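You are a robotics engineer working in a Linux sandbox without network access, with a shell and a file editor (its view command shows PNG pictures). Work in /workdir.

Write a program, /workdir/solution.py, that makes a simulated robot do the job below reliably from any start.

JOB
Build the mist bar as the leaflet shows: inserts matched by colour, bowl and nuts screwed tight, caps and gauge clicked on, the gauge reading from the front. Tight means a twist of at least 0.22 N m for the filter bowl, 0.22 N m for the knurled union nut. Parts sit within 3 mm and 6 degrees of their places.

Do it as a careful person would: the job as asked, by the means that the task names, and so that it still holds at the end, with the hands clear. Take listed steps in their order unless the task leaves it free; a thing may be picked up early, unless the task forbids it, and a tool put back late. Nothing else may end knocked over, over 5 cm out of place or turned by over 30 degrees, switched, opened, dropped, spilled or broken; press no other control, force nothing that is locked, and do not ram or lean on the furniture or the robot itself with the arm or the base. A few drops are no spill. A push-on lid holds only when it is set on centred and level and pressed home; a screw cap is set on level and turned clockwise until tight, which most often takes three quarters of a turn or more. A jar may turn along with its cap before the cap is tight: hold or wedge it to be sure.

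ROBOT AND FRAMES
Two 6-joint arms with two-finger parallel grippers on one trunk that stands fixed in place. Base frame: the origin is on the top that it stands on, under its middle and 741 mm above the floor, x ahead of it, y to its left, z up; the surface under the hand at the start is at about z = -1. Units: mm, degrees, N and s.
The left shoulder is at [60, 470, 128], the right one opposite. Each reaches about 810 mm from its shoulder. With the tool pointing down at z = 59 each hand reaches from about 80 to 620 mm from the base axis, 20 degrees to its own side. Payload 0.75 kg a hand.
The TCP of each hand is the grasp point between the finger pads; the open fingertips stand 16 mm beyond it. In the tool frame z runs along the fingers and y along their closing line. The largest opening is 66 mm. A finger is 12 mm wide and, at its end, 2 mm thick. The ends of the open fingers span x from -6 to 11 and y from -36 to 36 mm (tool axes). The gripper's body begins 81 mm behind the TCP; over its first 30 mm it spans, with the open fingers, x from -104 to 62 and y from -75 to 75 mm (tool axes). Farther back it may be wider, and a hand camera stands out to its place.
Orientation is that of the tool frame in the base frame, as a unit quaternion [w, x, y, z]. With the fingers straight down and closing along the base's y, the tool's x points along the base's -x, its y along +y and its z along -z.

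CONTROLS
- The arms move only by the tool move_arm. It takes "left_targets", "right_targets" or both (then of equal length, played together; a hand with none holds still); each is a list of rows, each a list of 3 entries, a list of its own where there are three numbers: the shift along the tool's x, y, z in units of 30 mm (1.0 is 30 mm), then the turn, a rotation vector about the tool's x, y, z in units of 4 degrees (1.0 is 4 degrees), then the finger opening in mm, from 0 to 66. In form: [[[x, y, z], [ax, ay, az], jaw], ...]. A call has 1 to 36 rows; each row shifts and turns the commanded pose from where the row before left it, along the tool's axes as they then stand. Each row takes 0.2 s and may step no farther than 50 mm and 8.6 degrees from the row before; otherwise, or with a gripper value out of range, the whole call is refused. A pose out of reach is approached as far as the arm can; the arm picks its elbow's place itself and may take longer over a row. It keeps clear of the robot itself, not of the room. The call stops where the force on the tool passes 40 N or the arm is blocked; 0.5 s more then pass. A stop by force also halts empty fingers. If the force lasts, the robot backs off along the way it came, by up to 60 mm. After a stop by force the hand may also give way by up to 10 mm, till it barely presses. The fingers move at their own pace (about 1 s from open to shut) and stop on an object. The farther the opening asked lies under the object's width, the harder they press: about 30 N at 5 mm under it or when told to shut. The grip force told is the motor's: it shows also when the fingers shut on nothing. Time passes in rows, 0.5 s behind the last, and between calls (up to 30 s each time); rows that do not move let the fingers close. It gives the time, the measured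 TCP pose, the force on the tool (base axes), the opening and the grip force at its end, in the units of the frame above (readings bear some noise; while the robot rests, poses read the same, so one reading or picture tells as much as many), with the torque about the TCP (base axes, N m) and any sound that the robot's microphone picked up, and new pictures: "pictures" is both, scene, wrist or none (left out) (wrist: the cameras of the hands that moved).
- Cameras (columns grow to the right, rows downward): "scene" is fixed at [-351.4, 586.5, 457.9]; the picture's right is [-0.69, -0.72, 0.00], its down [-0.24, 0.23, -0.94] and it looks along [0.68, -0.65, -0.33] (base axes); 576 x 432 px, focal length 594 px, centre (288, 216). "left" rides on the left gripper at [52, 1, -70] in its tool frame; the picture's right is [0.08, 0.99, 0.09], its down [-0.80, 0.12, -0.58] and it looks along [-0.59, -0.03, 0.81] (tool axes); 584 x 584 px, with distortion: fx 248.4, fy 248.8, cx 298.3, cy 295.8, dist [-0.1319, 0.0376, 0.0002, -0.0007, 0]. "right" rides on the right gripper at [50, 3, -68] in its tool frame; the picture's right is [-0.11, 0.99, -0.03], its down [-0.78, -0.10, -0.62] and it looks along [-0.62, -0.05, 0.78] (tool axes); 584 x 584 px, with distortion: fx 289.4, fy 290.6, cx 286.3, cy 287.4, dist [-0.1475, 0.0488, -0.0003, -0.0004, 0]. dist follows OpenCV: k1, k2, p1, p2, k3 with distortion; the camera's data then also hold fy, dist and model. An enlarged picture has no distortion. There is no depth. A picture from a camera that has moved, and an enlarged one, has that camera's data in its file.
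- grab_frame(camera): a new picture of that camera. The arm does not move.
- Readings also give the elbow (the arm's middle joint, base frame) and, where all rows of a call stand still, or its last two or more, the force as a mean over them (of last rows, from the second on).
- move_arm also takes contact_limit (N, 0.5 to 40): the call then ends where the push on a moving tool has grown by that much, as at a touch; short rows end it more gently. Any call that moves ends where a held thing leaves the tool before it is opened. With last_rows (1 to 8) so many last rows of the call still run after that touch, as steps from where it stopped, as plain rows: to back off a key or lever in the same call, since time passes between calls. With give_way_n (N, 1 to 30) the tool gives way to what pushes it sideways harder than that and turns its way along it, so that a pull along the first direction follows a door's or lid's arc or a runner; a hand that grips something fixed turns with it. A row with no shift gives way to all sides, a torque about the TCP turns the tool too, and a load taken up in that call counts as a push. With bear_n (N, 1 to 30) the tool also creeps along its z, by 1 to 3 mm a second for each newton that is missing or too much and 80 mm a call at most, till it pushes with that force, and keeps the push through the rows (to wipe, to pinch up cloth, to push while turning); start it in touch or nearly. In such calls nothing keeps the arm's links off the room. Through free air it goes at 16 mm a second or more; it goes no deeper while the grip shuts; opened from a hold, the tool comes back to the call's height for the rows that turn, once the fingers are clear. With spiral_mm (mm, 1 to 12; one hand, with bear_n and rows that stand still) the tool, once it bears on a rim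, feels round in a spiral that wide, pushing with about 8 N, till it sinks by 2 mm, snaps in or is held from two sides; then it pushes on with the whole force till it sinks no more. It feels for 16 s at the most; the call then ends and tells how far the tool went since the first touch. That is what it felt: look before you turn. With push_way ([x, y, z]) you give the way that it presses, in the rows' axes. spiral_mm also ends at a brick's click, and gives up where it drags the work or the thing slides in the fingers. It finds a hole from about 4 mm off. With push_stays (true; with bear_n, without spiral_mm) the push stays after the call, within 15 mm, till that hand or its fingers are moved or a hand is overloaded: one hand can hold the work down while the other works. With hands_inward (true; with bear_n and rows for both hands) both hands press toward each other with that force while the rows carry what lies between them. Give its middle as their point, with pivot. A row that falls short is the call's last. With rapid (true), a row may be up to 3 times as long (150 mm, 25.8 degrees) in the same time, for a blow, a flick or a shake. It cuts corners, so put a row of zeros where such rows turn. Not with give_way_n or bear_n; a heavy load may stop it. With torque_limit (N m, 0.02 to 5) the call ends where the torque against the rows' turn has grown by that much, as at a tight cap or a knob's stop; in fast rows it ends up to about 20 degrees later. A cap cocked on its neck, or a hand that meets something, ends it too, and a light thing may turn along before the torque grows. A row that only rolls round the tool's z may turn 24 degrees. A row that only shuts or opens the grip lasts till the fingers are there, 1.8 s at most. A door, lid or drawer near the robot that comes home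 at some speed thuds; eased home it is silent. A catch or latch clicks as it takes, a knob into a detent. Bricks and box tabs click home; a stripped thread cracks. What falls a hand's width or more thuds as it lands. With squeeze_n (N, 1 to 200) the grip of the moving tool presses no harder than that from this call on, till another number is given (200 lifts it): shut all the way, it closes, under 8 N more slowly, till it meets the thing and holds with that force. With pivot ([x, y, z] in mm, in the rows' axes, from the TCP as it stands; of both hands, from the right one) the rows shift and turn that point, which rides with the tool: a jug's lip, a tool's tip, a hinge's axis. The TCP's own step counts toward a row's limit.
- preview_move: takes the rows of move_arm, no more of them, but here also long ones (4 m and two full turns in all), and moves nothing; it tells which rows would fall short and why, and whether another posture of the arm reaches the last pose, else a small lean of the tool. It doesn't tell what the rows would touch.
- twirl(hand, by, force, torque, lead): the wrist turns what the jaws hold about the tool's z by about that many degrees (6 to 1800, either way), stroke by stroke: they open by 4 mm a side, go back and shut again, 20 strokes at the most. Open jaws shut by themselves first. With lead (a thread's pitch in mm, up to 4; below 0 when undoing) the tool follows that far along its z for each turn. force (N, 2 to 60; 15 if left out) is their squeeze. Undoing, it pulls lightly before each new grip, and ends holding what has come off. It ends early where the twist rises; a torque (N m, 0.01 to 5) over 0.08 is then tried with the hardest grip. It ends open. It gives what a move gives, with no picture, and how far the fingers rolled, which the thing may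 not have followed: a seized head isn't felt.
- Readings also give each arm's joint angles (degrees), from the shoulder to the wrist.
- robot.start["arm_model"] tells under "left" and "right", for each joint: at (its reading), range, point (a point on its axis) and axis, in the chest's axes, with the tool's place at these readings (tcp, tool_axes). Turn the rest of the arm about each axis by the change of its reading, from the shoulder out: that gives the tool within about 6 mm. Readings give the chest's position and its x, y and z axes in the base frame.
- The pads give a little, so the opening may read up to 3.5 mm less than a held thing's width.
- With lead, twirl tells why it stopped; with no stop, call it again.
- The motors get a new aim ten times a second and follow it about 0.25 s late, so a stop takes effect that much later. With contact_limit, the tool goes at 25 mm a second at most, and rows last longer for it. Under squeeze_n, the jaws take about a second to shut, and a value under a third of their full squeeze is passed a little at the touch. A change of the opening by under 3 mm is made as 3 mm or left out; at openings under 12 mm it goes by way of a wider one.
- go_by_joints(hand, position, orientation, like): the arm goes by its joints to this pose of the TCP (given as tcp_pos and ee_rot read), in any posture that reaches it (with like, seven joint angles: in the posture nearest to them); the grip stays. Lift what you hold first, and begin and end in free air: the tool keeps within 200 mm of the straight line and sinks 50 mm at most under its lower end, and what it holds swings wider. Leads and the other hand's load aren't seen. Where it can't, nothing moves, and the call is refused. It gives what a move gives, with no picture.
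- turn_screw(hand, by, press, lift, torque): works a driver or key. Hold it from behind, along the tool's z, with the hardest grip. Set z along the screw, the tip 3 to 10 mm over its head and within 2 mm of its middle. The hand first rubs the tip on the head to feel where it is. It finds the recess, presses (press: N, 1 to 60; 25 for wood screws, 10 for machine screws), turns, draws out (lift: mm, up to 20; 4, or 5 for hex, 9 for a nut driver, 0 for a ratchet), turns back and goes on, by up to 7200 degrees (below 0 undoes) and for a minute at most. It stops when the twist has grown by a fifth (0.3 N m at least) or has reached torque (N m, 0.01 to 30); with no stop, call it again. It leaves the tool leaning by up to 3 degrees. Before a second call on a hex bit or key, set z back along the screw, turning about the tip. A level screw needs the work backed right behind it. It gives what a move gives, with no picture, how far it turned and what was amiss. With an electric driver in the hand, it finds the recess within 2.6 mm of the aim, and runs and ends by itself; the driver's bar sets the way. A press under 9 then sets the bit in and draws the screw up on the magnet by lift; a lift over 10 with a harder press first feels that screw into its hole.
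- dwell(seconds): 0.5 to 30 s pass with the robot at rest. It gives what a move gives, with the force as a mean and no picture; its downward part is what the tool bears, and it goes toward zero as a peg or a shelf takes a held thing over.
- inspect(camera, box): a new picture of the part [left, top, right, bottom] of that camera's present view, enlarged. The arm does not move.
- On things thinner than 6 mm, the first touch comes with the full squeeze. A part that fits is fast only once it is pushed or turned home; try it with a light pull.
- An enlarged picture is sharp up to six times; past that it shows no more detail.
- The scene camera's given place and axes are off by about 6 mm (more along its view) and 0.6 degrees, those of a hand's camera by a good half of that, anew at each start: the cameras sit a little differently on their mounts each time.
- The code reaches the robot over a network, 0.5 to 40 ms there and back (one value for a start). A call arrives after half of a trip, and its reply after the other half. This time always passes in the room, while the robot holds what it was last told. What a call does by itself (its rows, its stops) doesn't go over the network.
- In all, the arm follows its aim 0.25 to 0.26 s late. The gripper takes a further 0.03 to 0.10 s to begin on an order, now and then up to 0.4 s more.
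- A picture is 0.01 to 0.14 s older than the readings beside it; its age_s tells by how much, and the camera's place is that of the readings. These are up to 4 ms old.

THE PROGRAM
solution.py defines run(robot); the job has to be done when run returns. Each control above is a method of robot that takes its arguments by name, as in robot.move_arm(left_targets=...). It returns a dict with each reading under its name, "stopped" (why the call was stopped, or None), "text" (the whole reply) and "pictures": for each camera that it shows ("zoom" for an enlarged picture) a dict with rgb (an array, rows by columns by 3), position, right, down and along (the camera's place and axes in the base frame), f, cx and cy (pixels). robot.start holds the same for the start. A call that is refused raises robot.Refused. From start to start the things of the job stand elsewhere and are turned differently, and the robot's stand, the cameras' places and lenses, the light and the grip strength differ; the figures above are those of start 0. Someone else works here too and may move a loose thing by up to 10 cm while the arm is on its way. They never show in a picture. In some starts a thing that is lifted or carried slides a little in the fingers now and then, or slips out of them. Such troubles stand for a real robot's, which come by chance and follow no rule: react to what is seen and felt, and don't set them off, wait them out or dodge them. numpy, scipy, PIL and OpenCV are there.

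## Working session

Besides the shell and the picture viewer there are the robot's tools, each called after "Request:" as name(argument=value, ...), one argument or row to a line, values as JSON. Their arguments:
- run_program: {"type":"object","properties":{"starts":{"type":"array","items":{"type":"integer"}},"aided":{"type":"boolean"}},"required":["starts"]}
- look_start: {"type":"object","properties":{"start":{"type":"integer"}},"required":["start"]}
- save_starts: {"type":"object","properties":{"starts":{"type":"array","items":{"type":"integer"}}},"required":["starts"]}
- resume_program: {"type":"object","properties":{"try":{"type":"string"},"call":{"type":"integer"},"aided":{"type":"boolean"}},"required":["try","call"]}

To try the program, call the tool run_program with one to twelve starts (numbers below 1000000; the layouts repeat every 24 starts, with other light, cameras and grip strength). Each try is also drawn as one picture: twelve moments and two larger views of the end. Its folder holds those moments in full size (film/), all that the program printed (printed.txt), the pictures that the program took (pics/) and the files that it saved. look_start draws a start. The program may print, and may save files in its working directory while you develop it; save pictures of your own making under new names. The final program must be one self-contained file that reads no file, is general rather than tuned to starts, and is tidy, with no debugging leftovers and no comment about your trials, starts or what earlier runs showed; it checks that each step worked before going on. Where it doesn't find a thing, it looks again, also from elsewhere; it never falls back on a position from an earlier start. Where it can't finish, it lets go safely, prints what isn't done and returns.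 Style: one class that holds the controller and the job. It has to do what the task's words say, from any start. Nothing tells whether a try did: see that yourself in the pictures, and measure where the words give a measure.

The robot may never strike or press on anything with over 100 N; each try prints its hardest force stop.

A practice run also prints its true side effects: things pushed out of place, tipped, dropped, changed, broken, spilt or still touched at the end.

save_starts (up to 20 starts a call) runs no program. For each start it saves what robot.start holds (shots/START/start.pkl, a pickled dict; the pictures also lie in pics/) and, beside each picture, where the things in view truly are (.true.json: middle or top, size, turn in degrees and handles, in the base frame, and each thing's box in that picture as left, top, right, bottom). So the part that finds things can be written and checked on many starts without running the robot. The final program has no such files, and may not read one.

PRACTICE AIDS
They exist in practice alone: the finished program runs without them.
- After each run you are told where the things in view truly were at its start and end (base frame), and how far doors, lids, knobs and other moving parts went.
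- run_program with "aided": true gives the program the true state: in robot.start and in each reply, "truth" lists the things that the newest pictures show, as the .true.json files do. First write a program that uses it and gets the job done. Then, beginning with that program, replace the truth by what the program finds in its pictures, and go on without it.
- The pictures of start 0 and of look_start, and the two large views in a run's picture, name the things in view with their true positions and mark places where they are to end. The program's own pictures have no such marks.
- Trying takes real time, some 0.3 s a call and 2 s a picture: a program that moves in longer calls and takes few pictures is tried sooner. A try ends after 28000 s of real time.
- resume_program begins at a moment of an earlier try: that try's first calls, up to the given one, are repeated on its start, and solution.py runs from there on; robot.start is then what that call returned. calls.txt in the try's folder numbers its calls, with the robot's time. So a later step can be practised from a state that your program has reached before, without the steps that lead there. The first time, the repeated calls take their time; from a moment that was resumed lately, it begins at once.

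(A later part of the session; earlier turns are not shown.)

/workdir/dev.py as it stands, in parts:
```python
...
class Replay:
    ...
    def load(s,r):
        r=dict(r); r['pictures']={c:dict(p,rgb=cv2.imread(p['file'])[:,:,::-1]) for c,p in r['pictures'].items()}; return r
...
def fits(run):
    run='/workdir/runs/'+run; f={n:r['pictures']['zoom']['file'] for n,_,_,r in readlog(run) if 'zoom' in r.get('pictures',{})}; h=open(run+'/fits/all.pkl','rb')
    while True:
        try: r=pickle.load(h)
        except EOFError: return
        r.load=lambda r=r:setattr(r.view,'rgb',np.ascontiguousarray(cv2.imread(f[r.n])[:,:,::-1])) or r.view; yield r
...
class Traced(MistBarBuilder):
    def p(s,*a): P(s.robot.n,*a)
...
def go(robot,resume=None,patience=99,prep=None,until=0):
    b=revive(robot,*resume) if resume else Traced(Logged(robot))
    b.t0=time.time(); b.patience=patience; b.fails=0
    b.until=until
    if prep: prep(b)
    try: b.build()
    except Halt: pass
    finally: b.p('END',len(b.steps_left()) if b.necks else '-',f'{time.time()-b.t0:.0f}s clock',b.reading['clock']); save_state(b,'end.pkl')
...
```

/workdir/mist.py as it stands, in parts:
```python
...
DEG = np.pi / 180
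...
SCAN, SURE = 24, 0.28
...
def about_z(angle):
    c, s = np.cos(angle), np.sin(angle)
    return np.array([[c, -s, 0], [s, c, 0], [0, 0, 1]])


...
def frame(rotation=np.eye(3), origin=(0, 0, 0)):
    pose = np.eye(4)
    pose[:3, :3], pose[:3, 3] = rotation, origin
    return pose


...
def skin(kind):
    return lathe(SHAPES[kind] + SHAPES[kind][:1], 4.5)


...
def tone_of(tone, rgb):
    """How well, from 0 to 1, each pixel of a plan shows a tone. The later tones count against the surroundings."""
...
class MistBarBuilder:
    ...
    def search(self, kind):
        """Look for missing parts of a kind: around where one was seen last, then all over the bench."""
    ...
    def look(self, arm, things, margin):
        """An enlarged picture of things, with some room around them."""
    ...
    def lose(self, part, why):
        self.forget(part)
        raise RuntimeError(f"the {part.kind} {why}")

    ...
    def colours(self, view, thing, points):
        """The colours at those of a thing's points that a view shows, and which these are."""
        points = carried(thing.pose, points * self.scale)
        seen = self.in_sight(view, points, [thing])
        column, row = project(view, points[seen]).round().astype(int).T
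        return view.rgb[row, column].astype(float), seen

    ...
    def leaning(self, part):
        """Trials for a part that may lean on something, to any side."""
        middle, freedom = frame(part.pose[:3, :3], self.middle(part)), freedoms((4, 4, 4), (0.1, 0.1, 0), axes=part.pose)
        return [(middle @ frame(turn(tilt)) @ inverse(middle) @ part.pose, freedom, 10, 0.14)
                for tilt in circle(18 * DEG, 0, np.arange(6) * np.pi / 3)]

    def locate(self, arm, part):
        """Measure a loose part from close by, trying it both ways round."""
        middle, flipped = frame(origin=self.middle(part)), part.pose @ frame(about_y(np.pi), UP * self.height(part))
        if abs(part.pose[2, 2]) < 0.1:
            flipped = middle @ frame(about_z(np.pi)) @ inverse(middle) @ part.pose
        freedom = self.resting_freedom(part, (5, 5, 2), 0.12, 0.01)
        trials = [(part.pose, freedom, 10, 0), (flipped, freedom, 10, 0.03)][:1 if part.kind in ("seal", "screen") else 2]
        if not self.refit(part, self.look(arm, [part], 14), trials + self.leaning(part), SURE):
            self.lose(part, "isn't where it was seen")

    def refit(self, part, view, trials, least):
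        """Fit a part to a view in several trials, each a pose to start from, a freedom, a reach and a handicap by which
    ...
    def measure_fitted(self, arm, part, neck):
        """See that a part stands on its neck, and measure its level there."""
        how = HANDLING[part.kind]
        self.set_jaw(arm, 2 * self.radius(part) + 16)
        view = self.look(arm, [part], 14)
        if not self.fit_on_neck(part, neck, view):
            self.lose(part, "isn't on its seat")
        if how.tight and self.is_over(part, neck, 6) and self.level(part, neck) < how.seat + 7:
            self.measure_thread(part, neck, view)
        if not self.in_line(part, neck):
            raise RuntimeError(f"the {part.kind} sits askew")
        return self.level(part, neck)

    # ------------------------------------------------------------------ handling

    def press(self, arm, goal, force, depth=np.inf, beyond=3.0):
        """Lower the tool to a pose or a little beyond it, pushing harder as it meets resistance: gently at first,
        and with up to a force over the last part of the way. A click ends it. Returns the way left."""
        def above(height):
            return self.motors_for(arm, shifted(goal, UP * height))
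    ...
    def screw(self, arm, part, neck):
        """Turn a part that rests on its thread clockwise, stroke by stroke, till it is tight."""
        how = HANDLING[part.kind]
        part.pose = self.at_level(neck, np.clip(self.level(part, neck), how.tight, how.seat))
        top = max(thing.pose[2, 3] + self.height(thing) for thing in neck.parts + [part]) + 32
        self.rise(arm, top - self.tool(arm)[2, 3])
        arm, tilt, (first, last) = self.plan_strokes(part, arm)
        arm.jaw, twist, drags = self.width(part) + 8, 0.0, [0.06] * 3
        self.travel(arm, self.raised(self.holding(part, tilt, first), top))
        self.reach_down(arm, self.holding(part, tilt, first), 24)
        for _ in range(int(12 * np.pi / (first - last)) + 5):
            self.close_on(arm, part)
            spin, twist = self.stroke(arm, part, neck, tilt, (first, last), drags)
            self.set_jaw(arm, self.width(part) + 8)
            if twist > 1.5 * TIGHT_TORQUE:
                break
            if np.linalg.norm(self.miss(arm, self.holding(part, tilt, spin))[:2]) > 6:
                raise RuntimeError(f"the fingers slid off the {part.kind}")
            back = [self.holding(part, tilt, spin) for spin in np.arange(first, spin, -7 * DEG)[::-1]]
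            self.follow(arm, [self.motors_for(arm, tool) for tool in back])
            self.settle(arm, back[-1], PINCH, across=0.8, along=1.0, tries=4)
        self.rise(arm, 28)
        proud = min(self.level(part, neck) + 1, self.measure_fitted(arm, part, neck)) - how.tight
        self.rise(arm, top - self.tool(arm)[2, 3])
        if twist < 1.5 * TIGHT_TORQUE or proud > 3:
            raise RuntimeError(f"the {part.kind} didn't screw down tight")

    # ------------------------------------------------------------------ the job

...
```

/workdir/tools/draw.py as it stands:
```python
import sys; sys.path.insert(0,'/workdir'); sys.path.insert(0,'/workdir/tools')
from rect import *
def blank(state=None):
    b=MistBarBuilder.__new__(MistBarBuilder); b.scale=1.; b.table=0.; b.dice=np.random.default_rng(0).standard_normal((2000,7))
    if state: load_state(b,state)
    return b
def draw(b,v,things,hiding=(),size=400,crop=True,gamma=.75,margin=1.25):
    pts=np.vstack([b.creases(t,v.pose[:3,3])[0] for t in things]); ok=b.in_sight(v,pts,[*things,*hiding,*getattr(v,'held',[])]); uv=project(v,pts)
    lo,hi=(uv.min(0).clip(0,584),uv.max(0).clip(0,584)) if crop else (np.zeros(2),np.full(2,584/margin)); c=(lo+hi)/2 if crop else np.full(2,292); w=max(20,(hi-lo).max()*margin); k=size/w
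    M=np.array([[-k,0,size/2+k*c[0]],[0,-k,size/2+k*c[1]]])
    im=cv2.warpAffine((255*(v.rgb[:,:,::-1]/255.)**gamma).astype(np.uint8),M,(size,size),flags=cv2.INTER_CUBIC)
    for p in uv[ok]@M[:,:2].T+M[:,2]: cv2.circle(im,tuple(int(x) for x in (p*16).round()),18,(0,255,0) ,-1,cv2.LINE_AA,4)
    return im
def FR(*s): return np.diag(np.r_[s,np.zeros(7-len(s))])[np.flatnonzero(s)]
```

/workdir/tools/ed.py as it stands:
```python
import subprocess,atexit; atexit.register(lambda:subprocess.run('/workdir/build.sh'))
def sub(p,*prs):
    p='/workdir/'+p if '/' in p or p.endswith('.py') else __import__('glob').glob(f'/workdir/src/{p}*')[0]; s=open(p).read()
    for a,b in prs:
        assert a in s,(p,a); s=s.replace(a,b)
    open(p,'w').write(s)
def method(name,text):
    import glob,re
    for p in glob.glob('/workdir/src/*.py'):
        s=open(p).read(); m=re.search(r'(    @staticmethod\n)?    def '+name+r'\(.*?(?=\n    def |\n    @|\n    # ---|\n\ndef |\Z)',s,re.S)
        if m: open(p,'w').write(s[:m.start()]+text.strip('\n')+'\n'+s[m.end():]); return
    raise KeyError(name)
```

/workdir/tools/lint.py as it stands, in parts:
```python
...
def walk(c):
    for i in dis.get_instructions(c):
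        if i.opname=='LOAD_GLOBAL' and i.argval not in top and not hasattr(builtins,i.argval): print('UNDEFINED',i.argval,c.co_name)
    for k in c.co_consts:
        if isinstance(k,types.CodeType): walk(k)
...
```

```bash
cd /workdir && cat > solution.py <<'E'
import sys; sys.path.insert(0,'/workdir')
from dev import *
def prep(b):
    m=b.mount
    def once(arm,neck,goal):
        b.mount=m; m(arm,neck,goal@frame(about_z(12*DEG)))
    b.mount=once
def run(robot): go(robot,('048_start47',1065),patience=4,prep=prep)
E
cat src/10_math* src/20_shape* src/40_calib* src/50_outline*
```

```text
def unit(v):
    v = np.asarray(v, float)
    return v / (np.linalg.norm(v, axis=-1, keepdims=True) + 1e-12)


def turn(vector):
    """Rotation matrix of a rotation vector."""
    return cv2.Rodrigues(np.asarray(vector, float))[0]


def turn_of(matrix):
    """Rotation vector of a rotation matrix."""
    return Rotation.from_matrix(matrix[:3, :3]).as_rotvec()


def about_z(angle):
    c, s = np.cos(angle), np.sin(angle)
    return np.array([[c, -s, 0], [s, c, 0], [0, 0, 1]])


def about_y(angle):
    c, s = np.cos(angle), np.sin(angle)
    return np.array([[c, 0, s], [0, 1, 0], [-s, 0, c]])


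def frame(rotation=np.eye(3), origin=(0, 0, 0)):
    pose = np.eye(4)
    pose[:3, :3], pose[:3, 3] = rotation, origin
    return pose


def inverse(pose):
    return frame(pose[:3, :3].T, -pose[:3, :3].T @ pose[:3, 3])


def carried(pose, points):
    """Points given in a frame, expressed in that frame's parent."""
    return np.asarray(points, float) @ pose[:3, :3].T + pose[:3, 3]


def shifted(pose, shift):
    return frame(pose[:3, :3], pose[:3, 3] + shift)


def angle_between(a, b):
    return np.arccos(np.clip(np.dot(unit(a), unit(b)), -1, 1))


def wrapped(angle):
    return (angle + np.pi) % (2 * np.pi) - np.pi


def arm_chain(shoulder, q):
    """Tool pose, and a point on and the direction of each joint's axis."""
    waist = about_z(q[0])
    elbow = shoulder + waist @ about_y(q[1] + ELBOW_CRANK)[:, 2] * UPPER_ARM
    forearm = waist @ about_y(q[1] + q[2]) @ about_z(q[3])
    wrist = elbow + forearm[:, 2] * FOREARM
    tool = forearm @ about_y(q[4]) @ about_z(q[5])
    points = np.array([shoulder, shoulder, elbow, wrist, wrist, wrist])
    axes = np.array([UP, waist[:, 1], waist[:, 1], forearm[:, 2], forearm[:, 1], tool[:, 2]])
    return frame(tool, wrist + tool[:, 2] * WRIST_TO_TCP), points, axes


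def arm_jacobian(shoulder, q, point):
    _, points, axes = arm_chain(shoulder, q)
    return np.vstack([np.cross(axes, point - points).T, axes.T])


def arm_joints(shoulder, pose):
    """Elbow-up joint angles for a tool pose; a pose out of reach gives a straight elbow."""
    x, y, z = pose[:3, 3] - pose[:3, 2] * WRIST_TO_TCP - shoulder
    cosine = (x * x + y * y + z * z - UPPER_ARM ** 2 - FOREARM ** 2) / (2 * UPPER_ARM * FOREARM)
    bend = np.arccos(min(1.0, max(-1.0, cosine)))
    upper = np.arctan2(np.hypot(x, y), z) - np.arctan2(FOREARM * np.sin(bend), UPPER_ARM + FOREARM * np.cos(bend))
    waist = np.arctan2(y, x)
    wrist = (about_z(waist) @ about_y(upper + bend)).T @ pose[:3, :3]
    return np.array([waist, upper - ELBOW_CRANK, bend + ELBOW_CRANK, np.arctan2(wrist[1, 2], wrist[0, 2]),
                     np.arccos(min(1.0, max(-1.0, wrist[2, 2]))), np.arctan2(wrist[2, 1], -wrist[2, 0])])


def project(view, points):
    """Pixel places of points in a view."""
    local = (np.asarray(points, float) - view.pose[:3, 3]) @ view.pose[:3, :3]
    return local[..., :2] / np.maximum(local[..., 2:], 1.0) * view.focal + view.centre


def rays(view, pixels):
    """Unit directions of the rays through pixels."""
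    flat = (np.asarray(pixels, float) - view.centre) / view.focal
    return unit(np.concatenate([flat, np.ones_like(flat[..., :1])], -1)) @ view.pose[:3, :3].T


def on_level(view, pixels, height):
    """Where the rays through pixels meet a level plane."""
    ray = rays(view, pixels)
    return view.pose[:3, 3] + ray * (height - view.pose[2, 3]) / np.minimum(ray[..., 2:], -0.02)


def crossing(origins, directions):
    """The point nearest to several rays."""
    across = np.eye(3) - directions[:, :, None] * directions[:, None, :]
    return np.linalg.solve(across.sum(0) + 1e-9 * np.eye(3), np.einsum("nij,nj->i", across, origins))


def freedoms(shift, twist=(0, 0, 0), growth=0.0, axes=np.eye(3)):
    """Rows for a fit, from the expected shifts along and turns about some axes."""
    sizes = np.r_[shift, twist, growth]
    return np.diag(sizes)[sizes > 0] @ block_diag(axes[:3, :3].T, axes[:3, :3].T, 1)


@lru_cache(None)
def distance_map(kind):
    """Signed distance from a shape's surface, by height (from -20) and radius, eight cells to the mm."""
    solid = np.zeros((960, 400), np.uint8)
    cv2.fillPoly(solid, [((np.array(SHAPES[kind]) + (0, 20)) * 8).round().astype(np.int32)], 1)
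    return (cv2.distanceTransform(1 - solid, cv2.DIST_L2, 5) - cv2.distanceTransform(solid, cv2.DIST_L2, 5)) / 8


def circle(radius, height, angles):
    return np.stack(np.broadcast_arrays(radius * np.cos(angles), radius * np.sin(angles), height), -1)


def box_corners(low, high):
    return np.array(list(product(*zip(low, high))), float)


def box_surface(low, high, spacing):
    marks = [np.linspace(a, b, int((b - a) / spacing) + 2) for a, b in zip(low, high)]
    points = np.stack(np.meshgrid(*marks), -1).reshape(-1, 3)
    return points[((points == low) | (points == high)).any(1)]


def lathe(profile, spacing):
    """Points on the surface that a profile of radii and heights sweeps."""
    corners = np.array(profile, float)
    marks = np.vstack([np.linspace(a, b, int(np.linalg.norm(b - a) / spacing) + 2)[1:]
                       for a, b in zip(corners[:-1], corners[1:])])
    return np.vstack([circle(r, z, np.linspace(0, 2 * np.pi, int(6.3 * r / spacing) + 2)[1:]) for r, z in marks])


@lru_cache(None)
def skin(kind):
    return lathe(SHAPES[kind] + SHAPES[kind][:1], 4.5)


def finger_corners(jaw, side):
    """The corners of each section of a finger, in the tool frame."""
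    return np.array([[(x, side * (jaw / 2 + y), z) for x in (back - 0.5, front + 0.5) for y in (inner, outer)]
                     for z, back, front, inner, outer in FINGER])


def tone_of(tone, rgb):
    """How well, from 0 to 1, each pixel of a plan shows a tone. The later tones count against the surroundings."""
    red, green, blue = cv2.split(rgb.astype(np.float32))

    def standing_out(values, size):
        return cv2.morphologyEx(cv2.blur(values, (2, 2)), cv2.MORPH_TOPHAT, np.ones((size, size), np.uint8))

    measure, low, high = {
        "red": (lambda: (red - green - 0.6 * np.abs(green - blue)) / (red + 40), 0.13, 0.3),
        "green": (lambda: (green - np.maximum(red, blue)) / (green + 40), 0.06, 0.22),
        "blue": (lambda: (np.minimum(blue, 2 * green) - red) / (blue + 40), 0.17, 0.36),
        "pale": (lambda: red, 125, 170),
        "white": (lambda: standing_out(np.log(np.minimum(blue, 1.2 * red) + 20), 21), 0.25, 0.65),
        "yellow": (lambda: standing_out(np.minimum(red, green) - blue - np.maximum(0, red - green), 13), 10, 50),
        "dark": (lambda: standing_out(-np.log(np.maximum(np.maximum(red, green), blue) + 20), 21), 0.1, 0.8),
        "dot": (lambda: cv2.dilate(standing_out(-np.minimum(red, green), 5), np.ones((3, 3))), 12, 60),
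    }[tone]
    return np.clip((measure() - low) / (high - low), 0, 1)


def stencil(kind, scale, tilt, yaw):
    """A filter that answers to a part's shape on the plan: its inside less the band around it."""
    radii, heights = np.array(SHAPES[kind]).T * scale
    x, y = np.meshgrid(*[np.arange(-22, 23) * CELL] * 2)
    if abs(np.cos(tilt)) > 0.5:
        outside = np.hypot(x, y) - radii.max()
        if radii.min() > 0:
            outside = np.maximum(outside, radii.min() - 1 - np.hypot(x, y))
        inside = outside < 0
    else:
        along, across = x * np.cos(yaw) + y * np.sin(yaw), y * np.cos(yaw) - x * np.sin(yaw)
        outside = np.maximum(np.abs(along) - heights.max() / 2, np.abs(across) - 0.9 * radii.max())
        inside = (outside < 0) & (np.abs(along) >= (21 * scale if kind == "screen" else 0))
    band = (outside > 2) & (outside < 10)
    return (inside / inside.sum() - 0.8 * band / band.sum()).astype(np.float32)


def peaks(values, count, least):
    """Rows and columns of the highest local peaks."""
    rows, columns = np.nonzero((values >= cv2.dilate(values, np.ones((13, 13)))) & (values > least))
    order = np.argsort(-values[rows, columns])[:count]
    return list(zip(rows[order], columns[order]))

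    # ------------------------------------------------------------------ calibration

    @staticmethod
    def find_features(view):
        grey = cv2.cvtColor(view.rgb, cv2.COLOR_RGB2GRAY)
        lit = cv2.erode((cv2.GaussianBlur(grey, (0, 0), 2) > 30).astype(np.uint8), np.ones((9, 9), np.uint8))
        keys, codes = cv2.SIFT_create(1200, contrastThreshold=0.012).detectAndCompute(grey, lit)
        view.spots = np.array([key.pt for key in keys]).reshape(-1, 2) - 0.25
        view.codes = np.sqrt(codes / codes.sum(1, keepdims=True)) if keys else np.zeros((0, 128), np.float32)

    @staticmethod
    def match_features(a, b):
        """Index pairs of features that look alike in two views and like no other."""
        if min(len(a.codes), len(b.codes)) < 10:
            return np.zeros((0, 2), int)
        likeness = a.codes @ b.codes.T
        own, best = np.arange(len(likeness)), likeness.argmax(1)
        top = likeness[own, best]
        mutual = likeness.max(0)[best] <= top
        likeness[own, best] = 0
        return np.c_[own, best][mutual & (1 - top < 0.6 * (1 - likeness.max(1)))]

    def link_features(self, tolerance):
        """Chain the matches that agree with the views' poses. Returns points and their sightings."""
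        views = self.survey_views
        first = np.cumsum([0] + [len(view.spots) for view in views])
        ray = np.vstack([rays(view, view.spots) for view in views])
        flat = np.vstack([(view.spots - view.centre) / view.focal for view in views])
        eye = np.array([view.pose[:3, 3] for view in views])
        links = []
        for (i, j), pairs in self.matches.items():
            pairs = pairs + first[[i, j]]
            normal = unit(np.cross(eye[j] - eye[i], ray[pairs[:, 0]]))
            pairs = pairs[np.abs((normal * ray[pairs[:, 1]]).sum(1)) < tolerance]
            pairs = pairs[np.linalg.norm(flat[pairs[:, 0]] - flat[pairs[:, 1]], axis=1) > 0.02]
            if tolerance > DEG:
                if len(pairs) < 12:
                    continue
                good = cv2.findEssentialMat(flat[pairs[:, 0]], flat[pairs[:, 1]], np.eye(3), cv2.RANSAC,
                                            0.99, 0.004, 100)[1]
                pairs = pairs[good.ravel() > 0] if good is not None and good.sum() >= 12 else pairs[:0]
            links.append(pairs)
        links = np.vstack(links)
        label = connected_components(coo_matrix((np.ones(len(links)), links.T), (len(ray), len(ray))), False)[1]
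        owner = np.repeat(np.arange(len(views)), np.diff(first))
        linked = np.unique(links)
        linked = linked[np.argsort(label[linked], kind="stable")]
        points, sightings = [], []
        for track in np.split(linked, np.flatnonzero(np.diff(label[linked])) + 1):
            if len(set(owner[track])) < len(track) or (ray[track] @ ray[track].T).min() > np.cos(9 * DEG):
                continue
            point = crossing(eye[owner[track]], ray[track])
            agree = (unit(point - eye[owner[track]]) * ray[track]).sum(1).min() > np.cos(1.5 * tolerance)
            if agree and np.linalg.norm(point) < 1500:
                sightings += [(owner[k], len(points), *flat[k]) for k in track]
                points.append(point)
        return np.array(points), np.array(sightings)

    def set_terms(self, terms):
        """Take these calibration terms for both arms and give the survey's camera poses under them."""
        for arm, own in zip(self.arms.values(), terms.reshape(2, -1)):
            arm.terms = own.copy()
        for view in self.survey_views:
            view.pose, view.tool = self.camera_at(view.arm, view.q), self.tool_at(view.arm, view.q)
        return np.array([view.pose for view in self.survey_views])

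    def adjust_bundle(self, points, sightings, blur):
        """Least squares over the calibration terms and the points; blur is the first tolerance in pixels."""
        seen_by, seen = sightings[:, :2].astype(int).T
        spread = np.tile(CALIBRATION_SPREAD, 2)
        terms = np.concatenate([arm.terms for arm in self.arms.values()])
        count, focal = len(self.survey_views), 330.0
        for step in range(14):
            if step % 5 == 0:
                back = np.linalg.inv(self.set_terms(terms))
                nudges = np.array([back @ self.set_terms(terms + nudge) for nudge in np.diag(spread) * 1e-4])
                effect = nudges[:, :, [0, 1, 2, 2, 0, 1], [3, 3, 3, 1, 2, 0]].reshape(len(terms), -1).T / spread * 1e4
            poses = self.set_terms(terms)[seen_by]
            local = np.einsum("nji,nj->ni", poses[:, :3, :3], points[seen] - poses[:, :3, 3])
            depth = np.maximum(local[:, 2:], 20)
            miss = (local[:, :2] / depth - sightings[:, 2:]) * focal
            error = np.linalg.norm(miss, axis=1)
            tolerance = max(0.7, blur * 0.6 ** step)
            weight = 1 / np.hypot(tolerance, error) / np.hypot(1, error / (3 * tolerance))
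            slope = np.concatenate([np.tile(np.eye(2), (len(local), 1, 1)), -(local[:, :2] / depth)[..., None]], 2)
            slope *= (focal * weight / depth[:, 0])[:, None, None]
            by_pose = np.concatenate([-slope, np.cross(slope, local[:, None])], 2)
            by_point = slope @ poses[:, :3, :3].transpose(0, 2, 1)
            miss *= weight[:, None]
            pose_block, pose_pull = np.zeros((count, 6, 6)), np.zeros((count, 6))
            point_block, point_pull = np.tile(1e-4 * np.eye(3), (len(points), 1, 1)), np.zeros((len(points), 3))
            np.add.at(pose_block, seen_by, by_pose.transpose(0, 2, 1) @ by_pose)
            np.add.at(pose_pull, seen_by, np.einsum("nij,ni->nj", by_pose, miss))
            np.add.at(point_block, seen, by_point.transpose(0, 2, 1) @ by_point)
            np.add.at(point_pull, seen, np.einsum("nij,ni->nj", by_point, miss))
            mixed = np.zeros((len(points), 3, count, 6))
            mixed[seen, :, seen_by] = by_point.transpose(0, 2, 1) @ by_pose
            mixed = (mixed.reshape(-1, 6 * count) @ effect).reshape(len(points), 3, -1)
            ease = np.linalg.inv(point_block)
            eased = (ease @ mixed).reshape(-1, len(terms))
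            normal = effect.T @ block_diag(*pose_block) @ effect - mixed.reshape(eased.shape).T @ eased
            pull = effect.T @ pose_pull.ravel() - eased.T @ point_pull.ravel()
            change = -np.linalg.solve(normal + np.diag(25 / spread ** 2), pull + 25 * terms / spread ** 2)
            terms = terms + change
            points = points - np.einsum("nij,nj->ni", ease, point_pull + mixed @ change)
        self.set_terms(terms)
        self.landmarks = points[np.bincount(seen, error < 1.2, len(points)) >= 3]
        return float(np.median(error))

    def calibrate(self):
        """Find the joints' offsets and the cameras' true mounts from the survey's pictures."""
        views = self.survey_views
        rough = not self.matches
        for view in views:
            if not hasattr(view, "codes"):
                self.find_features(view)
        middles = [on_level(view, np.array(view.rgb.shape[1::-1]) / 2, self.table) for view in views]
        for i, j in combinations(range(len(views)), 2):
            if (i, j) not in self.matches and np.linalg.norm(middles[i] - middles[j]) < 480:
                self.matches[i, j] = self.match_features(views[i], views[j])
        if rough:
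            self.adjust_bundle(*self.link_features(10 * DEG), 30.0)
        return self.adjust_bundle(*self.link_features(0.6 * DEG), 3.0)

    # ------------------------------------------------------------------ outlines

    def distance_to(self, thing, points):
        local = (points - thing.pose[:3, 3]) @ thing.pose[:3, :3] * (8 / self.scale)
        row = np.clip(local[..., 2] + 160.5, 0, 959).astype(int)
        column = np.minimum(np.hypot(local[..., 0], local[..., 1]) + 0.5, 399).astype(int)
        return distance_map(thing.kind)[row, column] * self.scale

    def creases(self, thing, eye):
        """Points on a thing's rims and on its silhouette from an eye, and the directions of these lines."""
        profile = np.array(SHAPES[thing.kind]) * self.scale
        x, y, z = carried(inverse(thing.pose), eye)
        points, tangents = [], []
        for (r0, z0), (r1, z1) in zip(profile, np.roll(profile, -1, 0)):
            if r0 > 0:
                angles = np.linspace(0, 2 * np.pi, int(8 + 2.5 * r0), endpoint=False)
                points.append(circle(r0, z0, angles))
                tangents.append(circle(1, 0, angles + np.pi / 2))
            cosine = (r0 + (r1 - r0) * (z - z0) / (z1 - z0)) / (np.hypot(x, y) + 1e-6) if z1 > z0 + 1.5 else 1
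            for side in (-1, 1) if abs(cosine) < 1 else ():
                low, high = circle(np.r_[r0, r1], np.r_[z0, z1], np.arctan2(y, x) + side * np.arccos(cosine))
                points.append(np.linspace(low, high, int(3 + (z1 - z0) / 2))[1:-1])
                tangents.append(np.tile(unit(high - low), (len(points[-1]), 1)))
        return carried(thing.pose, np.vstack(points)), np.vstack(tangents) @ thing.pose[:3, :3].T

    def free_mask(self, view):
        """The part of a view that the hand's own fingers leave free."""
        if not hasattr(view, "free"):
            view.free = np.zeros(view.rgb.shape[:2], np.uint8)
            view.free[3:-3, 3:-3] = 1
            for side in (-1, 1):
                pixels = project(view, carried(view.tool, finger_corners(view.jaw, side)))
                pixels = pixels.clip(-9999, 9999).astype(np.int32)
                for k in range(len(FINGER) - 1):
                    cv2.fillConvexPoly(view.free, cv2.convexHull(pixels[k:k + 2].reshape(-1, 2)), 0)
        return view.free

    def in_sight(self, view, points, things=()):
        """Which points a view shows, with the fingers and these things in the way."""
        free = self.free_mask(view)
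        column, row = np.clip(project(view, points).round(), 0, np.array(free.shape[::-1]) - 1).astype(int).T
        seen = free[row, column] > 0
        if len(things):
            near = points[seen, None]
            probes = near + unit(view.pose[:3, 3] - near) * (0.6 + np.arange(24)[:, None] ** 1.5 * 0.7)
            seen[seen] = np.min([self.distance_to(thing, probes).min(1) for thing in things], 0) > -0.2
        return seen

    def edge_scans(self, view, points, tangents, reach):
        """The edge strength across a line at each point, and how many cells it moves as the point moves a mm."""
        pixels = project(view, points)
        along = unit(project(view, points + 0.1 * tangents) - pixels)
        across = along[:, ::-1] * (1, -1)
        cell = max(0.3, reach / SCAN * view.focal / np.linalg.norm(points.mean(0) - view.pose[:3, 3]))
        blur = max(0.8, 0.8 * cell)
        scan = pixels[:, None] + across[:, None] * np.arange(-SCAN, SCAN + 1)[:, None] * cell
        step = max(1.5, 1.5 * blur)
        (left, top), (right, bottom) = np.maximum([scan.min((0, 1)) - 4 * step, scan.max((0, 1)) + 4 * step], 0).astype(int)
        image = cv2.GaussianBlur(np.sqrt(view.rgb[top:bottom, left:right].astype(np.float32) + 8), (0, 0), blur)
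        scan -= left, top

        def tone(ahead, aside):
            where = (scan + (ahead * across + aside * along)[:, None] * step).astype(np.float32)
            return cv2.remap(image, where, None, cv2.INTER_LINEAR, borderMode=cv2.BORDER_REPLICATE)

        a, b, c, d = tone(1, 1.5), tone(1, -1.5), tone(-1, 1.5), tone(-1, -1.5)
        change = np.maximum(0, np.linalg.norm(a + b - c - d, axis=2) - 0.7 * np.linalg.norm(a - b + c - d, axis=2)) / 2
        peak = cv2.dilate(change, np.ones((1, 2 * int(2.5 * step / cell) + 1)))
        strength = change ** 2 / (peak + 0.4) ** 2
        strength[:, [0, -1]] = strength.mean()
        slope = [((project(view, points + 0.1 * axis) - pixels) * across).sum(1) for axis in np.eye(3)]
        return strength, np.array(slope).T * 10 / cell

    def best_change(self, strength, slope):
        """The change, in units of its expected size, that lays most points on edges; and each point's score there."""
        def scores(changes):
            place = np.clip(changes.astype(np.float32) @ slope.T + SCAN, 0, 2 * SCAN - 0.01)
            cell = place.astype(int)
            low, high = flat[cell + rows], flat[cell + rows + 1]
            return low + (high - low) * (place - cell) - 0.004 * (changes ** 2).sum(1, keepdims=True)

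        flat, rows = strength.ravel(), np.arange(len(strength)) * strength.shape[1]
        slope, size = slope.astype(np.float32), slope.shape[1]
        spread = np.linalg.cholesky(np.linalg.inv(slope.T @ slope / len(slope) / SCAN ** 2 + np.eye(size) / 9))
        best = np.zeros((1, size))
        for width, count, keep in ((0.4, 1500, 12), (0.15, 600, 6), (0.07, 300, 3), (0.04, 200, 1), (0.02, 150, 1),
                                   (0.01, 100, 1), (0.004, 100, 1)):
            throws = best[np.arange(count) % len(best)] + self.dice[:count, :size] @ spread.T * width
            changes = np.vstack([best, throws])
            best = changes[np.argsort(-scores(changes).mean(1))[:keep]]
        return best[0], scores(best)[0]

    def fit(self, things, views, freedom, reaches=(6.0, 2.0), hiding=()):
        """Move things as one body till their outlines lie on the views' edges. Returns how well they do all round.

        Each row of freedom is a shift, a turn about the first thing's middle and a growth, at its expected size.
        """
        for reach in reaches:
            middle, scans = self.middle(things[0]), []
            for view in views:
                points, tangents = map(np.vstack, zip(*[self.creases(thing, view.pose[:3, 3]) for thing in things]))
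                seen = self.in_sight(view, points, [*things, *hiding, *view.held])
                if seen.sum() >= 12:
                    scans.append((points[seen] - middle, *self.edge_scans(view, points[seen], tangents[seen], reach)))
            if not scans:
                return 0.0
            stride = 1 + sum(len(scan[0]) for scan in scans) // 500
            lever, strength, slope = (np.vstack(column)[::stride] for column in zip(*scans))
            slope = np.c_[slope, np.cross(lever, slope), (lever * slope).sum(1)]
            change, scores = self.best_change(strength, slope @ freedom.T)
            change = change @ freedom
            rotation, growth = turn(change[3:6]), 1 + change[6]
            for thing in things:
                origin = middle + change[:3] + rotation @ (thing.pose[:3, 3] - middle) * growth
                thing.pose = frame(rotation @ thing.pose[:3, :3], origin)
            self.scale *= growth
        halves = np.argsort(lever @ circle(1, 0, SPINS[::3]).T, 0)[:len(lever) // 2]
        return float(min(scores.mean(), 1.6 * scores[halves].mean(0).min()))

    def height(self, thing):
        return max(z for _, z in SHAPES[thing.kind]) * self.scale

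    def radius(self, thing):
        return max(r for r, _ in SHAPES[thing.kind]) * self.scale

    def middle(self, thing):
        return carried(thing.pose, UP * self.height(thing) / 2)
```

Request:
resume_program(
  try="048_start47",
  call=1065,
)

```text
start 47: the program ran to its end; ended at 1483 s after 104 calls; force stops 0; side effects: none; picture: runs/057_start47/film.png
truly, at the start (base frame, mm): filter seal middle [193.0, 294.0, 16.0], turned -80.0 degrees; filter screen middle [472.0, 270.0, 23.0], turned 166.0 degrees; flow insert middle [330.0, -436.0, 16.0], turned -128.0 degrees; riser tube middle [196.0, -435.0, 28.0], turned -73.0 degrees; flow insert middle [290.0, -314.0, 16.0], turned -58.0 degrees; riser tube middle [439.0, -233.0, 39.0], turned -29.0 degrees; flow insert middle [310.0, -375.0, 16.0], turned 29.0 degrees; riser tube middle [56.0, -321.0, 28.0], turned -2.0 degrees; filter bowl middle [290.0, 263.0, 27.0], turned 7.0 degrees; pressure gauge middle [319.0, 90.0, 11.0], turned -178.0 degrees; knurled union nut middle [400.0, -272.0, 12.0], turned -29.0 degrees; mist cap middle [358.0, -271.0, 12.0], turned -38.0 degrees; knurled union nut middle [434.0, -334.0, 12.0], turned 131.0 degrees; mist cap middle [365.0, -347.0, 12.0], turned 36.0 degrees; knurled union nut middle [442.0, -389.0, 12.0], turned 28.0 degrees; mist cap middle [380.0, -428.0, 12.0], turned 90.0 degrees
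truly, at the end (base frame, mm): filter seal middle [276.0, 36.0, 48.0], turned -88.0 degrees; filter screen middle [276.0, 35.0, 76.0], turned 132.0 degrees; riser tube middle [284.0, -237.0, 99.0], turned -47.0 degrees; riser tube middle [280.0, -104.0, 99.0], turned -5.0 degrees; riser tube middle [282.0, -171.0, 99.0], turned -51.0 degrees; filter bowl middle [276.0, 35.0, 85.0], turned 105.0 degrees; pressure gauge middle [278.0, -38.0, 67.0], turned -88.0 degrees; knurled union nut middle [280.0, -104.0, 60.0], turned -61.0 degrees; mist cap middle [280.0, -104.0, 137.0], turned -2.0 degrees; knurled union nut middle [282.0, -171.0, 60.0], turned 87.0 degrees; mist cap middle [282.0, -171.0, 137.0], turned 72.0 degrees; knurled union nut middle [284.0, -237.0, 60.0], turned -2.0 degrees; mist cap middle [284.0, -237.0, 137.0], turned 136.0 degrees; thumb nut middle [239.0, 678.0, 104.0], turned -88.0 degrees; outlet parts board middle [397.0, -347.0, 2.0], turned -72.0 degrees; pump cover middle [238.0, 736.0, 84.0], turned -88.0 degrees
Setback: the gauge doesn't read from the front
The mist bar is built.
```

```bash
cd /workdir && cut -c1-150 runs/057_start47/out.txt | grep -v "grip "
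```

```text
1065 STEP gauge 1 0s
1065   plan left 0  0s
1068   needle True 41.5 off -57.3
1068   locate gauge 0.68 d -0.8,-1.1,-0.5 r 0.1,-0.5 at 314.7,88.4,-11.5 #0 [0.68,0.35]
1068   plan left 0  0s
1070   needle True 0.1 off -57.3
1070   locate gauge 0.68 d 0.5,-0.3,-0.2 r 0.0,0.2 at 314.9,89.1,-11.3 #0 [0.68,0.36]
1074   shut -1.3 22.8
1076   needle True 0.2 off -57.3
1078   neck socket 0.51 d -0.1,0.1,1.0 r 0.0,0.0 at 274.9,-38.9,-10.5 
1079   needle True -0.1 off 11.6
1082   needle True -0.0 off 12.0
1094   press 15.2/-1 10.3/4 4.8/4 0.6/10 0.6/9 0.4/17 0.3/21 0.6/5 xy 0.7,-0.3
1098   needle True 0.2 off 12.3
1098   fitted gauge 0.67 d 0.1,0.1,0.3 r -0.2,0.2 at 275.6,-39.2,45.8 #0 [0.67,0.67]
1111   ! None snap
1112   press 5.4/4 4.7/5 -1.5/9 -1.6/16 -1.6/20 -1.6/20 -1.7/19 -2.3/27 -2.2/8 xy -0.0,0.7
1115   needle True 0.1 off 12.4
1115   fitted gauge 0.68 d 0.3,-0.4,0.9 r -0.1,0.2 at 275.1,-39.3,44.6 #0 [0.68,0.68]
1115 SETBACK RuntimeError("the gauge doesn't read from the front")
1119   neck socket 0.54 d -0.5,0.5,0.3 r 0.0,0.0 at 274.8,-38.3,-11.0 
1119   needle True -0.0 off 12.3
1119   fitted gauge 0.57 d 0.1,0.0,-0.1 r -0.1,0.3 at 274.9,-38.8,44.2 #0 [0.57,0.57]
1119 recovered []
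1119 STEP gauge 1 62s
1119   plan right 0  0s
1121   needle True 0.0 off 12.3
1121   locate gauge 0.41 d -0.8,1.0,0.3 r 0.2,0.1 at 273.7,-38.8,43.9 #0 [0.41,0.31]
1126   shut -1.3 23.0
1127   ! None pop
1128   needle True -0.4 off 11.8
1130   neck socket 0.57 d 0.3,0.9,-0.6 r 0.0,0.0 at 274.2,-39.1,-10.4 
1131   needle True 0.1 off 0.3
1135   needle True 0.0 off 0.1
1148   press 16.0/4 12.3/3 10.0/4 8.5/8 5.5/4 2.8/4 0.3/3 -0.2/5 -0.3/8 -0.4/14 -0.5/14 -0.7/22 -0.2/1 xy -0.2,0.1
1152   needle True -0.2 off -0.2
1152   fitted gauge 0.48 d -0.1,-0.1,0.6 r -0.7,0.2 at 274.0,-39.1,45.0 #0 [0.48,0.48]
1163   ! None snap
1164   press 5.0/3 1.7/4 0.2/11 0.2/6 0.1/12 -0.1/15 -0.8/17 -0.5/-4 xy 0.1,-0.0
1167   needle True 0.1 off -0.0
1167   fitted gauge 0.44 d -0.4,-0.2,1.4 r 0.5,-0.2 at 274.1,-38.5,44.2 #0 [0.44,0.44]
1169 END 0 110s clock 1483.3
```

```bash
cd /workdir
cat build.sh; ./build.sh; ls runs | tail -3; python3 - <<'E'
import re,ast
s=open('/workdir/mist.py').read(); t=ast.parse(s)
names=[n.name for n in ast.walk(t) if isinstance(n,(ast.FunctionDef,ast.ClassDef))]
names+=[x.id for n in t.body if isinstance(n,ast.Assign) for tg in n.targets for x in ast.walk(tg) if isinstance(x,ast.Name)]
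print('unused',[n for n in names if len(re.findall(r'\b'+n+r'\b',s))<2])
print('long',[i+1 for i,l in enumerate(s.split('\n')) if len(l)>124], 'over120',sum(len(l)>120 for l in s.split('\n')))
print([l for l in s.split('\n') if re.search(r'open\(|pickle|truth|print\(',l)])
E
```

```text
#!/bin/sh
cd /workdir; cat src/[0-9]*.py > mist.py
python3 tools/lint.py
055_start48
056_start51
057_start47
unused ['__init__']
long [] over120 15
['                print("Setback:", setback)', '                print("Setback:", setback)', '            print("The mist bar is built.")', '            print(f"Given up: {trouble}. Not fitted: {\', \'.join(left)}.")']
```

```bash
cd /workdir && grep -h "survey scale" runs/04*/out.txt | grep -o "\['.*'\]" | sort | uniq -c; cat > exp/colour.py <<'E'
import sys; sys.path.insert(0,'/workdir/tools')
from label import *
b=blank('/workdir/state/w0.pkl'); R=[]; N=[]
for run in sorted(glob.glob('/workdir/runs/04[68]_start*')):
    for r in fits(os.path.basename(run)):
        t=r.things[0]
        if t.kind=='insert' and r.who=='locate' and r.score>.28:
            b.scale=r.scale; c,_=b.colours(r.load(),t,skin('insert'))
            v={k:float(tone_of(k,c[None]).mean()) for k in TONES['insert']}
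            R.append((round(v[t.tone],2),round(max(x for k,x in v.items() if k!=t.tone),2),t.tone,os.path.basename(run),r.n))
print(len(R)); print(sorted(R)[:4]); print(sorted(R,key=lambda x:-x[1])[:4])
E
python3 exp/colour.py
```

```text
     35 ['blue', 'red', 'green']Traceback (most recent call last):
  File "/workdir/exp/colour.py", line 10, in <module>
    R.append((round(v[t.tone],2),round(max(x for k,x in v.items() if k!=t.tone),2),t.tone,os.path.basename(run),r.n))
                    ~^^^^^^^^
KeyError: None
```

```bash
cd /workdir && cat > exp/colour.py <<'E'
import sys; sys.path.insert(0,'/workdir/tools')
from label import *
b=blank('/workdir/state/w0.pkl')
for run in sorted(glob.glob('/workdir/runs/04[68]_start*')):
    o=[]
    for r in fits(os.path.basename(run)):
        t=r.things[0]
        if t.kind=='insert' and r.who=='locate' and r.score>.28:
            b.scale=r.scale; c,_=b.colours(r.load(),t,skin('insert'))
            v=sorted((-float(tone_of(k,c[None]).mean()),k) for k in TONES['insert'])
            o.append(f'{v[0][1][0]}{-v[0][0]:.2f}/{-v[1][0]:.2f}')
    print(os.path.basename(run),*o)
E
python3 exp/colour.py
```

```text
046_start30
046_start31 b0.62/0.00 b0.69/0.00 r0.74/0.00 r0.79/0.00 g0.77/0.00 g0.78/0.00
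046_start33 b0.61/0.00 b0.72/0.00 r0.84/0.00 r0.83/0.00 g0.69/0.00 g0.80/0.00
046_start34 b0.66/0.00 b0.67/0.00 r0.92/0.00 r0.90/0.00 g0.63/0.00 g0.71/0.00
046_start35 b0.71/0.00 b0.74/0.00 r0.88/0.00 r0.91/0.00 g0.64/0.00 g0.66/0.00
046_start36 b0.63/0.00 b0.64/0.00 r0.86/0.00 r0.81/0.00 g0.68/0.00 g0.81/0.00Traceback (most recent call last):
  File "/workdir/exp/colour.py", line 6, in <module>
    for r in fits(os.path.basename(run)):
             ~~~~^^^^^^^^^^^^^^^^^^^^^^^
  File "/workdir/dev.py", line 52, in fits
    run='/workdir/runs/'+run; f={n:r['pictures']['zoom']['file'] for n,_,_,r in readlog(run) if 'zoom' in r.get('pictures',{})}; h=open(run+'/fits/all.pkl','rb')
                                                                                                                                   ~~~~^^^^^^^^^^^^^^^^^^^^^^^^^^
FileNotFoundError: [Errno 2] No such file or directory: '/workdir/runs/046_start37/fits/all.pkl'
```

```bash
cd /workdir && grep -c check_colour mist.py; python3 - <<'E'
import sys; sys.path.insert(0,'tools')
from ed import *
if 'check_colour' not in open('mist.py').read():
  sub('80',('''        if not self.refit(part, self.look(arm, [part], 14), trials + self.leaning(part), SURE):
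            self.lose(part, "isn't where it was seen")
''','''        view = self.look(arm, [part], 14)
        if not self.refit(part, view, trials + self.leaning(part), SURE):
            self.lose(part, "isn't where it was seen")
        if part.kind == "insert":
            self.check_colour(view, part)

    def check_colour(self, view, insert):
        """See that an insert isn't one of the others."""
        colours = self.colours(view, insert, skin("insert"))[0][None]
        loose = [part for part in self.parts if part.kind == "insert" and part.neck is None]
        seen = max(loose, key=lambda part: tone_of(part.tone, colours).mean())
        if seen is not insert:
            seen.pose = insert.pose
            self.lose(insert, "has another colour")
'''))
E
cat > solution.py <<'E'
import sys; sys.path.insert(0,'/workdir')
from dev import *
def prep(b):
    a,c=[p for p in b.parts if p.kind=='insert'][:2]; a.pose,c.pose=c.pose,a.pose
def run(robot): go(robot,('049_start51',280),patience=4,prep=prep,until=11)
E
```

```text
0
```

Request:
resume_program(
  try="049_start51",
  call=280,
)

```text
start 51: the program ran to its end; ended at 581 s after 88 calls; force stops 0; side effects: none; picture: runs/058_start51/film.png
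truly, at the start (base frame, mm): filter seal middle [205.0, 285.0, 15.0], turned -132.0 degrees; filter screen middle [416.0, 227.0, 22.0], turned 12.0 degrees; flow insert middle [346.0, -413.0, 15.0], turned 35.0 degrees; riser tube middle [351.0, -81.0, 27.0], turned 106.0 degrees; flow insert middle [289.0, -304.0, 15.0], turned -118.0 degrees; riser tube middle [243.0, -147.0, 0.0], turned 20.0 degrees; flow insert middle [318.0, -359.0, 15.0], turned -82.0 degrees; riser tube middle [304.0, -562.0, 27.0], turned 3.0 degrees; filter bowl middle [307.0, 264.0, 26.0], turned -19.0 degrees; pressure gauge middle [304.0, 93.0, 10.0], turned 78.0 degrees; knurled union nut middle [401.0, -252.0, 11.0], turned -157.0 degrees; mist cap middle [345.0, -277.0, 12.0], turned -165.0 degrees; knurled union nut middle [434.0, -313.0, 11.0], turned 150.0 degrees; mist cap middle [372.0, -341.0, 12.0], turned -91.0 degrees; knurled union nut middle [447.0, -364.0, 11.0], turned 102.0 degrees; mist cap middle [387.0, -397.0, 12.0], turned -63.0 degrees
truly, at the end (base frame, mm): filter seal middle [251.0, 40.0, 47.0], turned 143.0 degrees; flow insert middle [275.0, -91.0, 59.0], turned -20.0 degrees; riser tube middle [351.0, -81.0, 27.0], turned 106.0 degrees; flow insert middle [286.0, -154.0, 59.0], turned -102.0 degrees; riser tube middle [243.0, -147.0, 0.0], turned 20.0 degrees; flow insert middle [318.0, -359.0, 15.0], turned -82.0 degrees; riser tube middle [304.0, -562.0, 27.0], turned 3.0 degrees; filter bowl middle [251.0, 40.0, 89.0], turned 10.0 degrees; pressure gauge middle [304.0, 93.0, 10.0], turned 78.0 degrees; knurled union nut middle [401.0, -252.0, 11.0], turned -157.0 degrees; mist cap middle [345.0, -277.0, 12.0], turned -165.0 degrees; knurled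 union nut middle [434.0, -313.0, 11.0], turned 150.0 degrees; mist cap middle [372.0, -341.0, 12.0], turned -91.0 degrees; knurled union nut middle [447.0, -364.0, 11.0], turned 102.0 degrees; mist cap middle [387.0, -397.0, 12.0], turned -63.0 degrees; outlet parts board middle [395.0, -318.0, 2.0], turned -62.0 degrees
Setback: the insert has another colour
```

```bash
cd /workdir && cut -c1-130 runs/$(ls runs | tail -1)/out.txt | grep -v "grip \|press"
```

```text
280 STEP insert 2 0s
280   plan right 0  0s
282   locate insert 0.51 d 0.3,-0.2,-1.0 r 0.2,0.0 at 296.1,-300.6,1.9 #0 [0.51,0.34]
282 SETBACK RuntimeError('the insert has another colour')
283 recovered []
283 STEP insert 2 6s
291   confirm insert 0.53 d 0.6,0.0,-0.5 r 0.3,0.3 at 249.2,-465.3,-1.9 #5 [0.06,0.22,0.05 0.53]
291 stock 1 missing [] ['insert 239,-475,2 t73']
291   plan right 60 416,-480,-9 6s
293   locate insert 0.45 d 0.1,0.1,-0.2 r 0.1,3.6 at 249.6,-465.4,-0.9 #0 [0.45,0.26]
298   shut -1.2 21.0
311   plan right 0  0s
313   locate insert 0.65 d -0.1,-0.2,-1.6 r 0.0,-0.0 at 416.0,-479.5,-8.4 #0 [0.65,0.39]
317   shut -1.2 22.5
321   neck port 0.55 d 0.3,0.6,0.9 r 0.0,0.0 at 279.4,-88.7,-9.0 
337   fitted insert 0.58 d -0.3,0.5,0.0 r 0.5,-0.1 at 279.2,-88.2,44.3 #0 [0.58,0.58]
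337 STEP insert 3 83s
337   plan right 0  0s
339   locate insert 0.55 d 0.1,-0.1,-0.0 r -0.1,-0.0 at 296.1,-300.8,1.9 #0 [0.55,0.34]
345   shut -1.0 20.5
349   neck port 0.52 d 0.1,0.4,0.5 r 0.0,0.0 at 291.7,-151.2,-8.5 
368   fitted insert 0.58 d 0.0,0.4,0.5 r 0.2,-0.3 at 291.5,-151.0,44.3 #0 [0.58,0.56]
368 END 11 114s clock 580.6
```

```bash
cd /workdir && python3 - <<'E'
import sys; sys.path.insert(0,'tools')
from ed import *
if 'is tight at' not in open('mist.py').read():
  sub('80',('''            raise RuntimeError(f"the {part.kind} didn't screw down tight")
''','''            raise RuntimeError(f"the {part.kind} didn't screw down tight")
        print(f"A {part.kind} is tight at {twist:.2f} N m.")
'''))
E
cp mist.py solution.py; cp mist.py state/mist_059.py; python3 -c "import solution"; df -h /workdir | tail -1; free -m | head -2
```

```text
/dev/vda        252G   11G   71G  14% /
               total        used        free      shared  buff/cache   available
Mem:            3984         388        3469          13         375        3596
```

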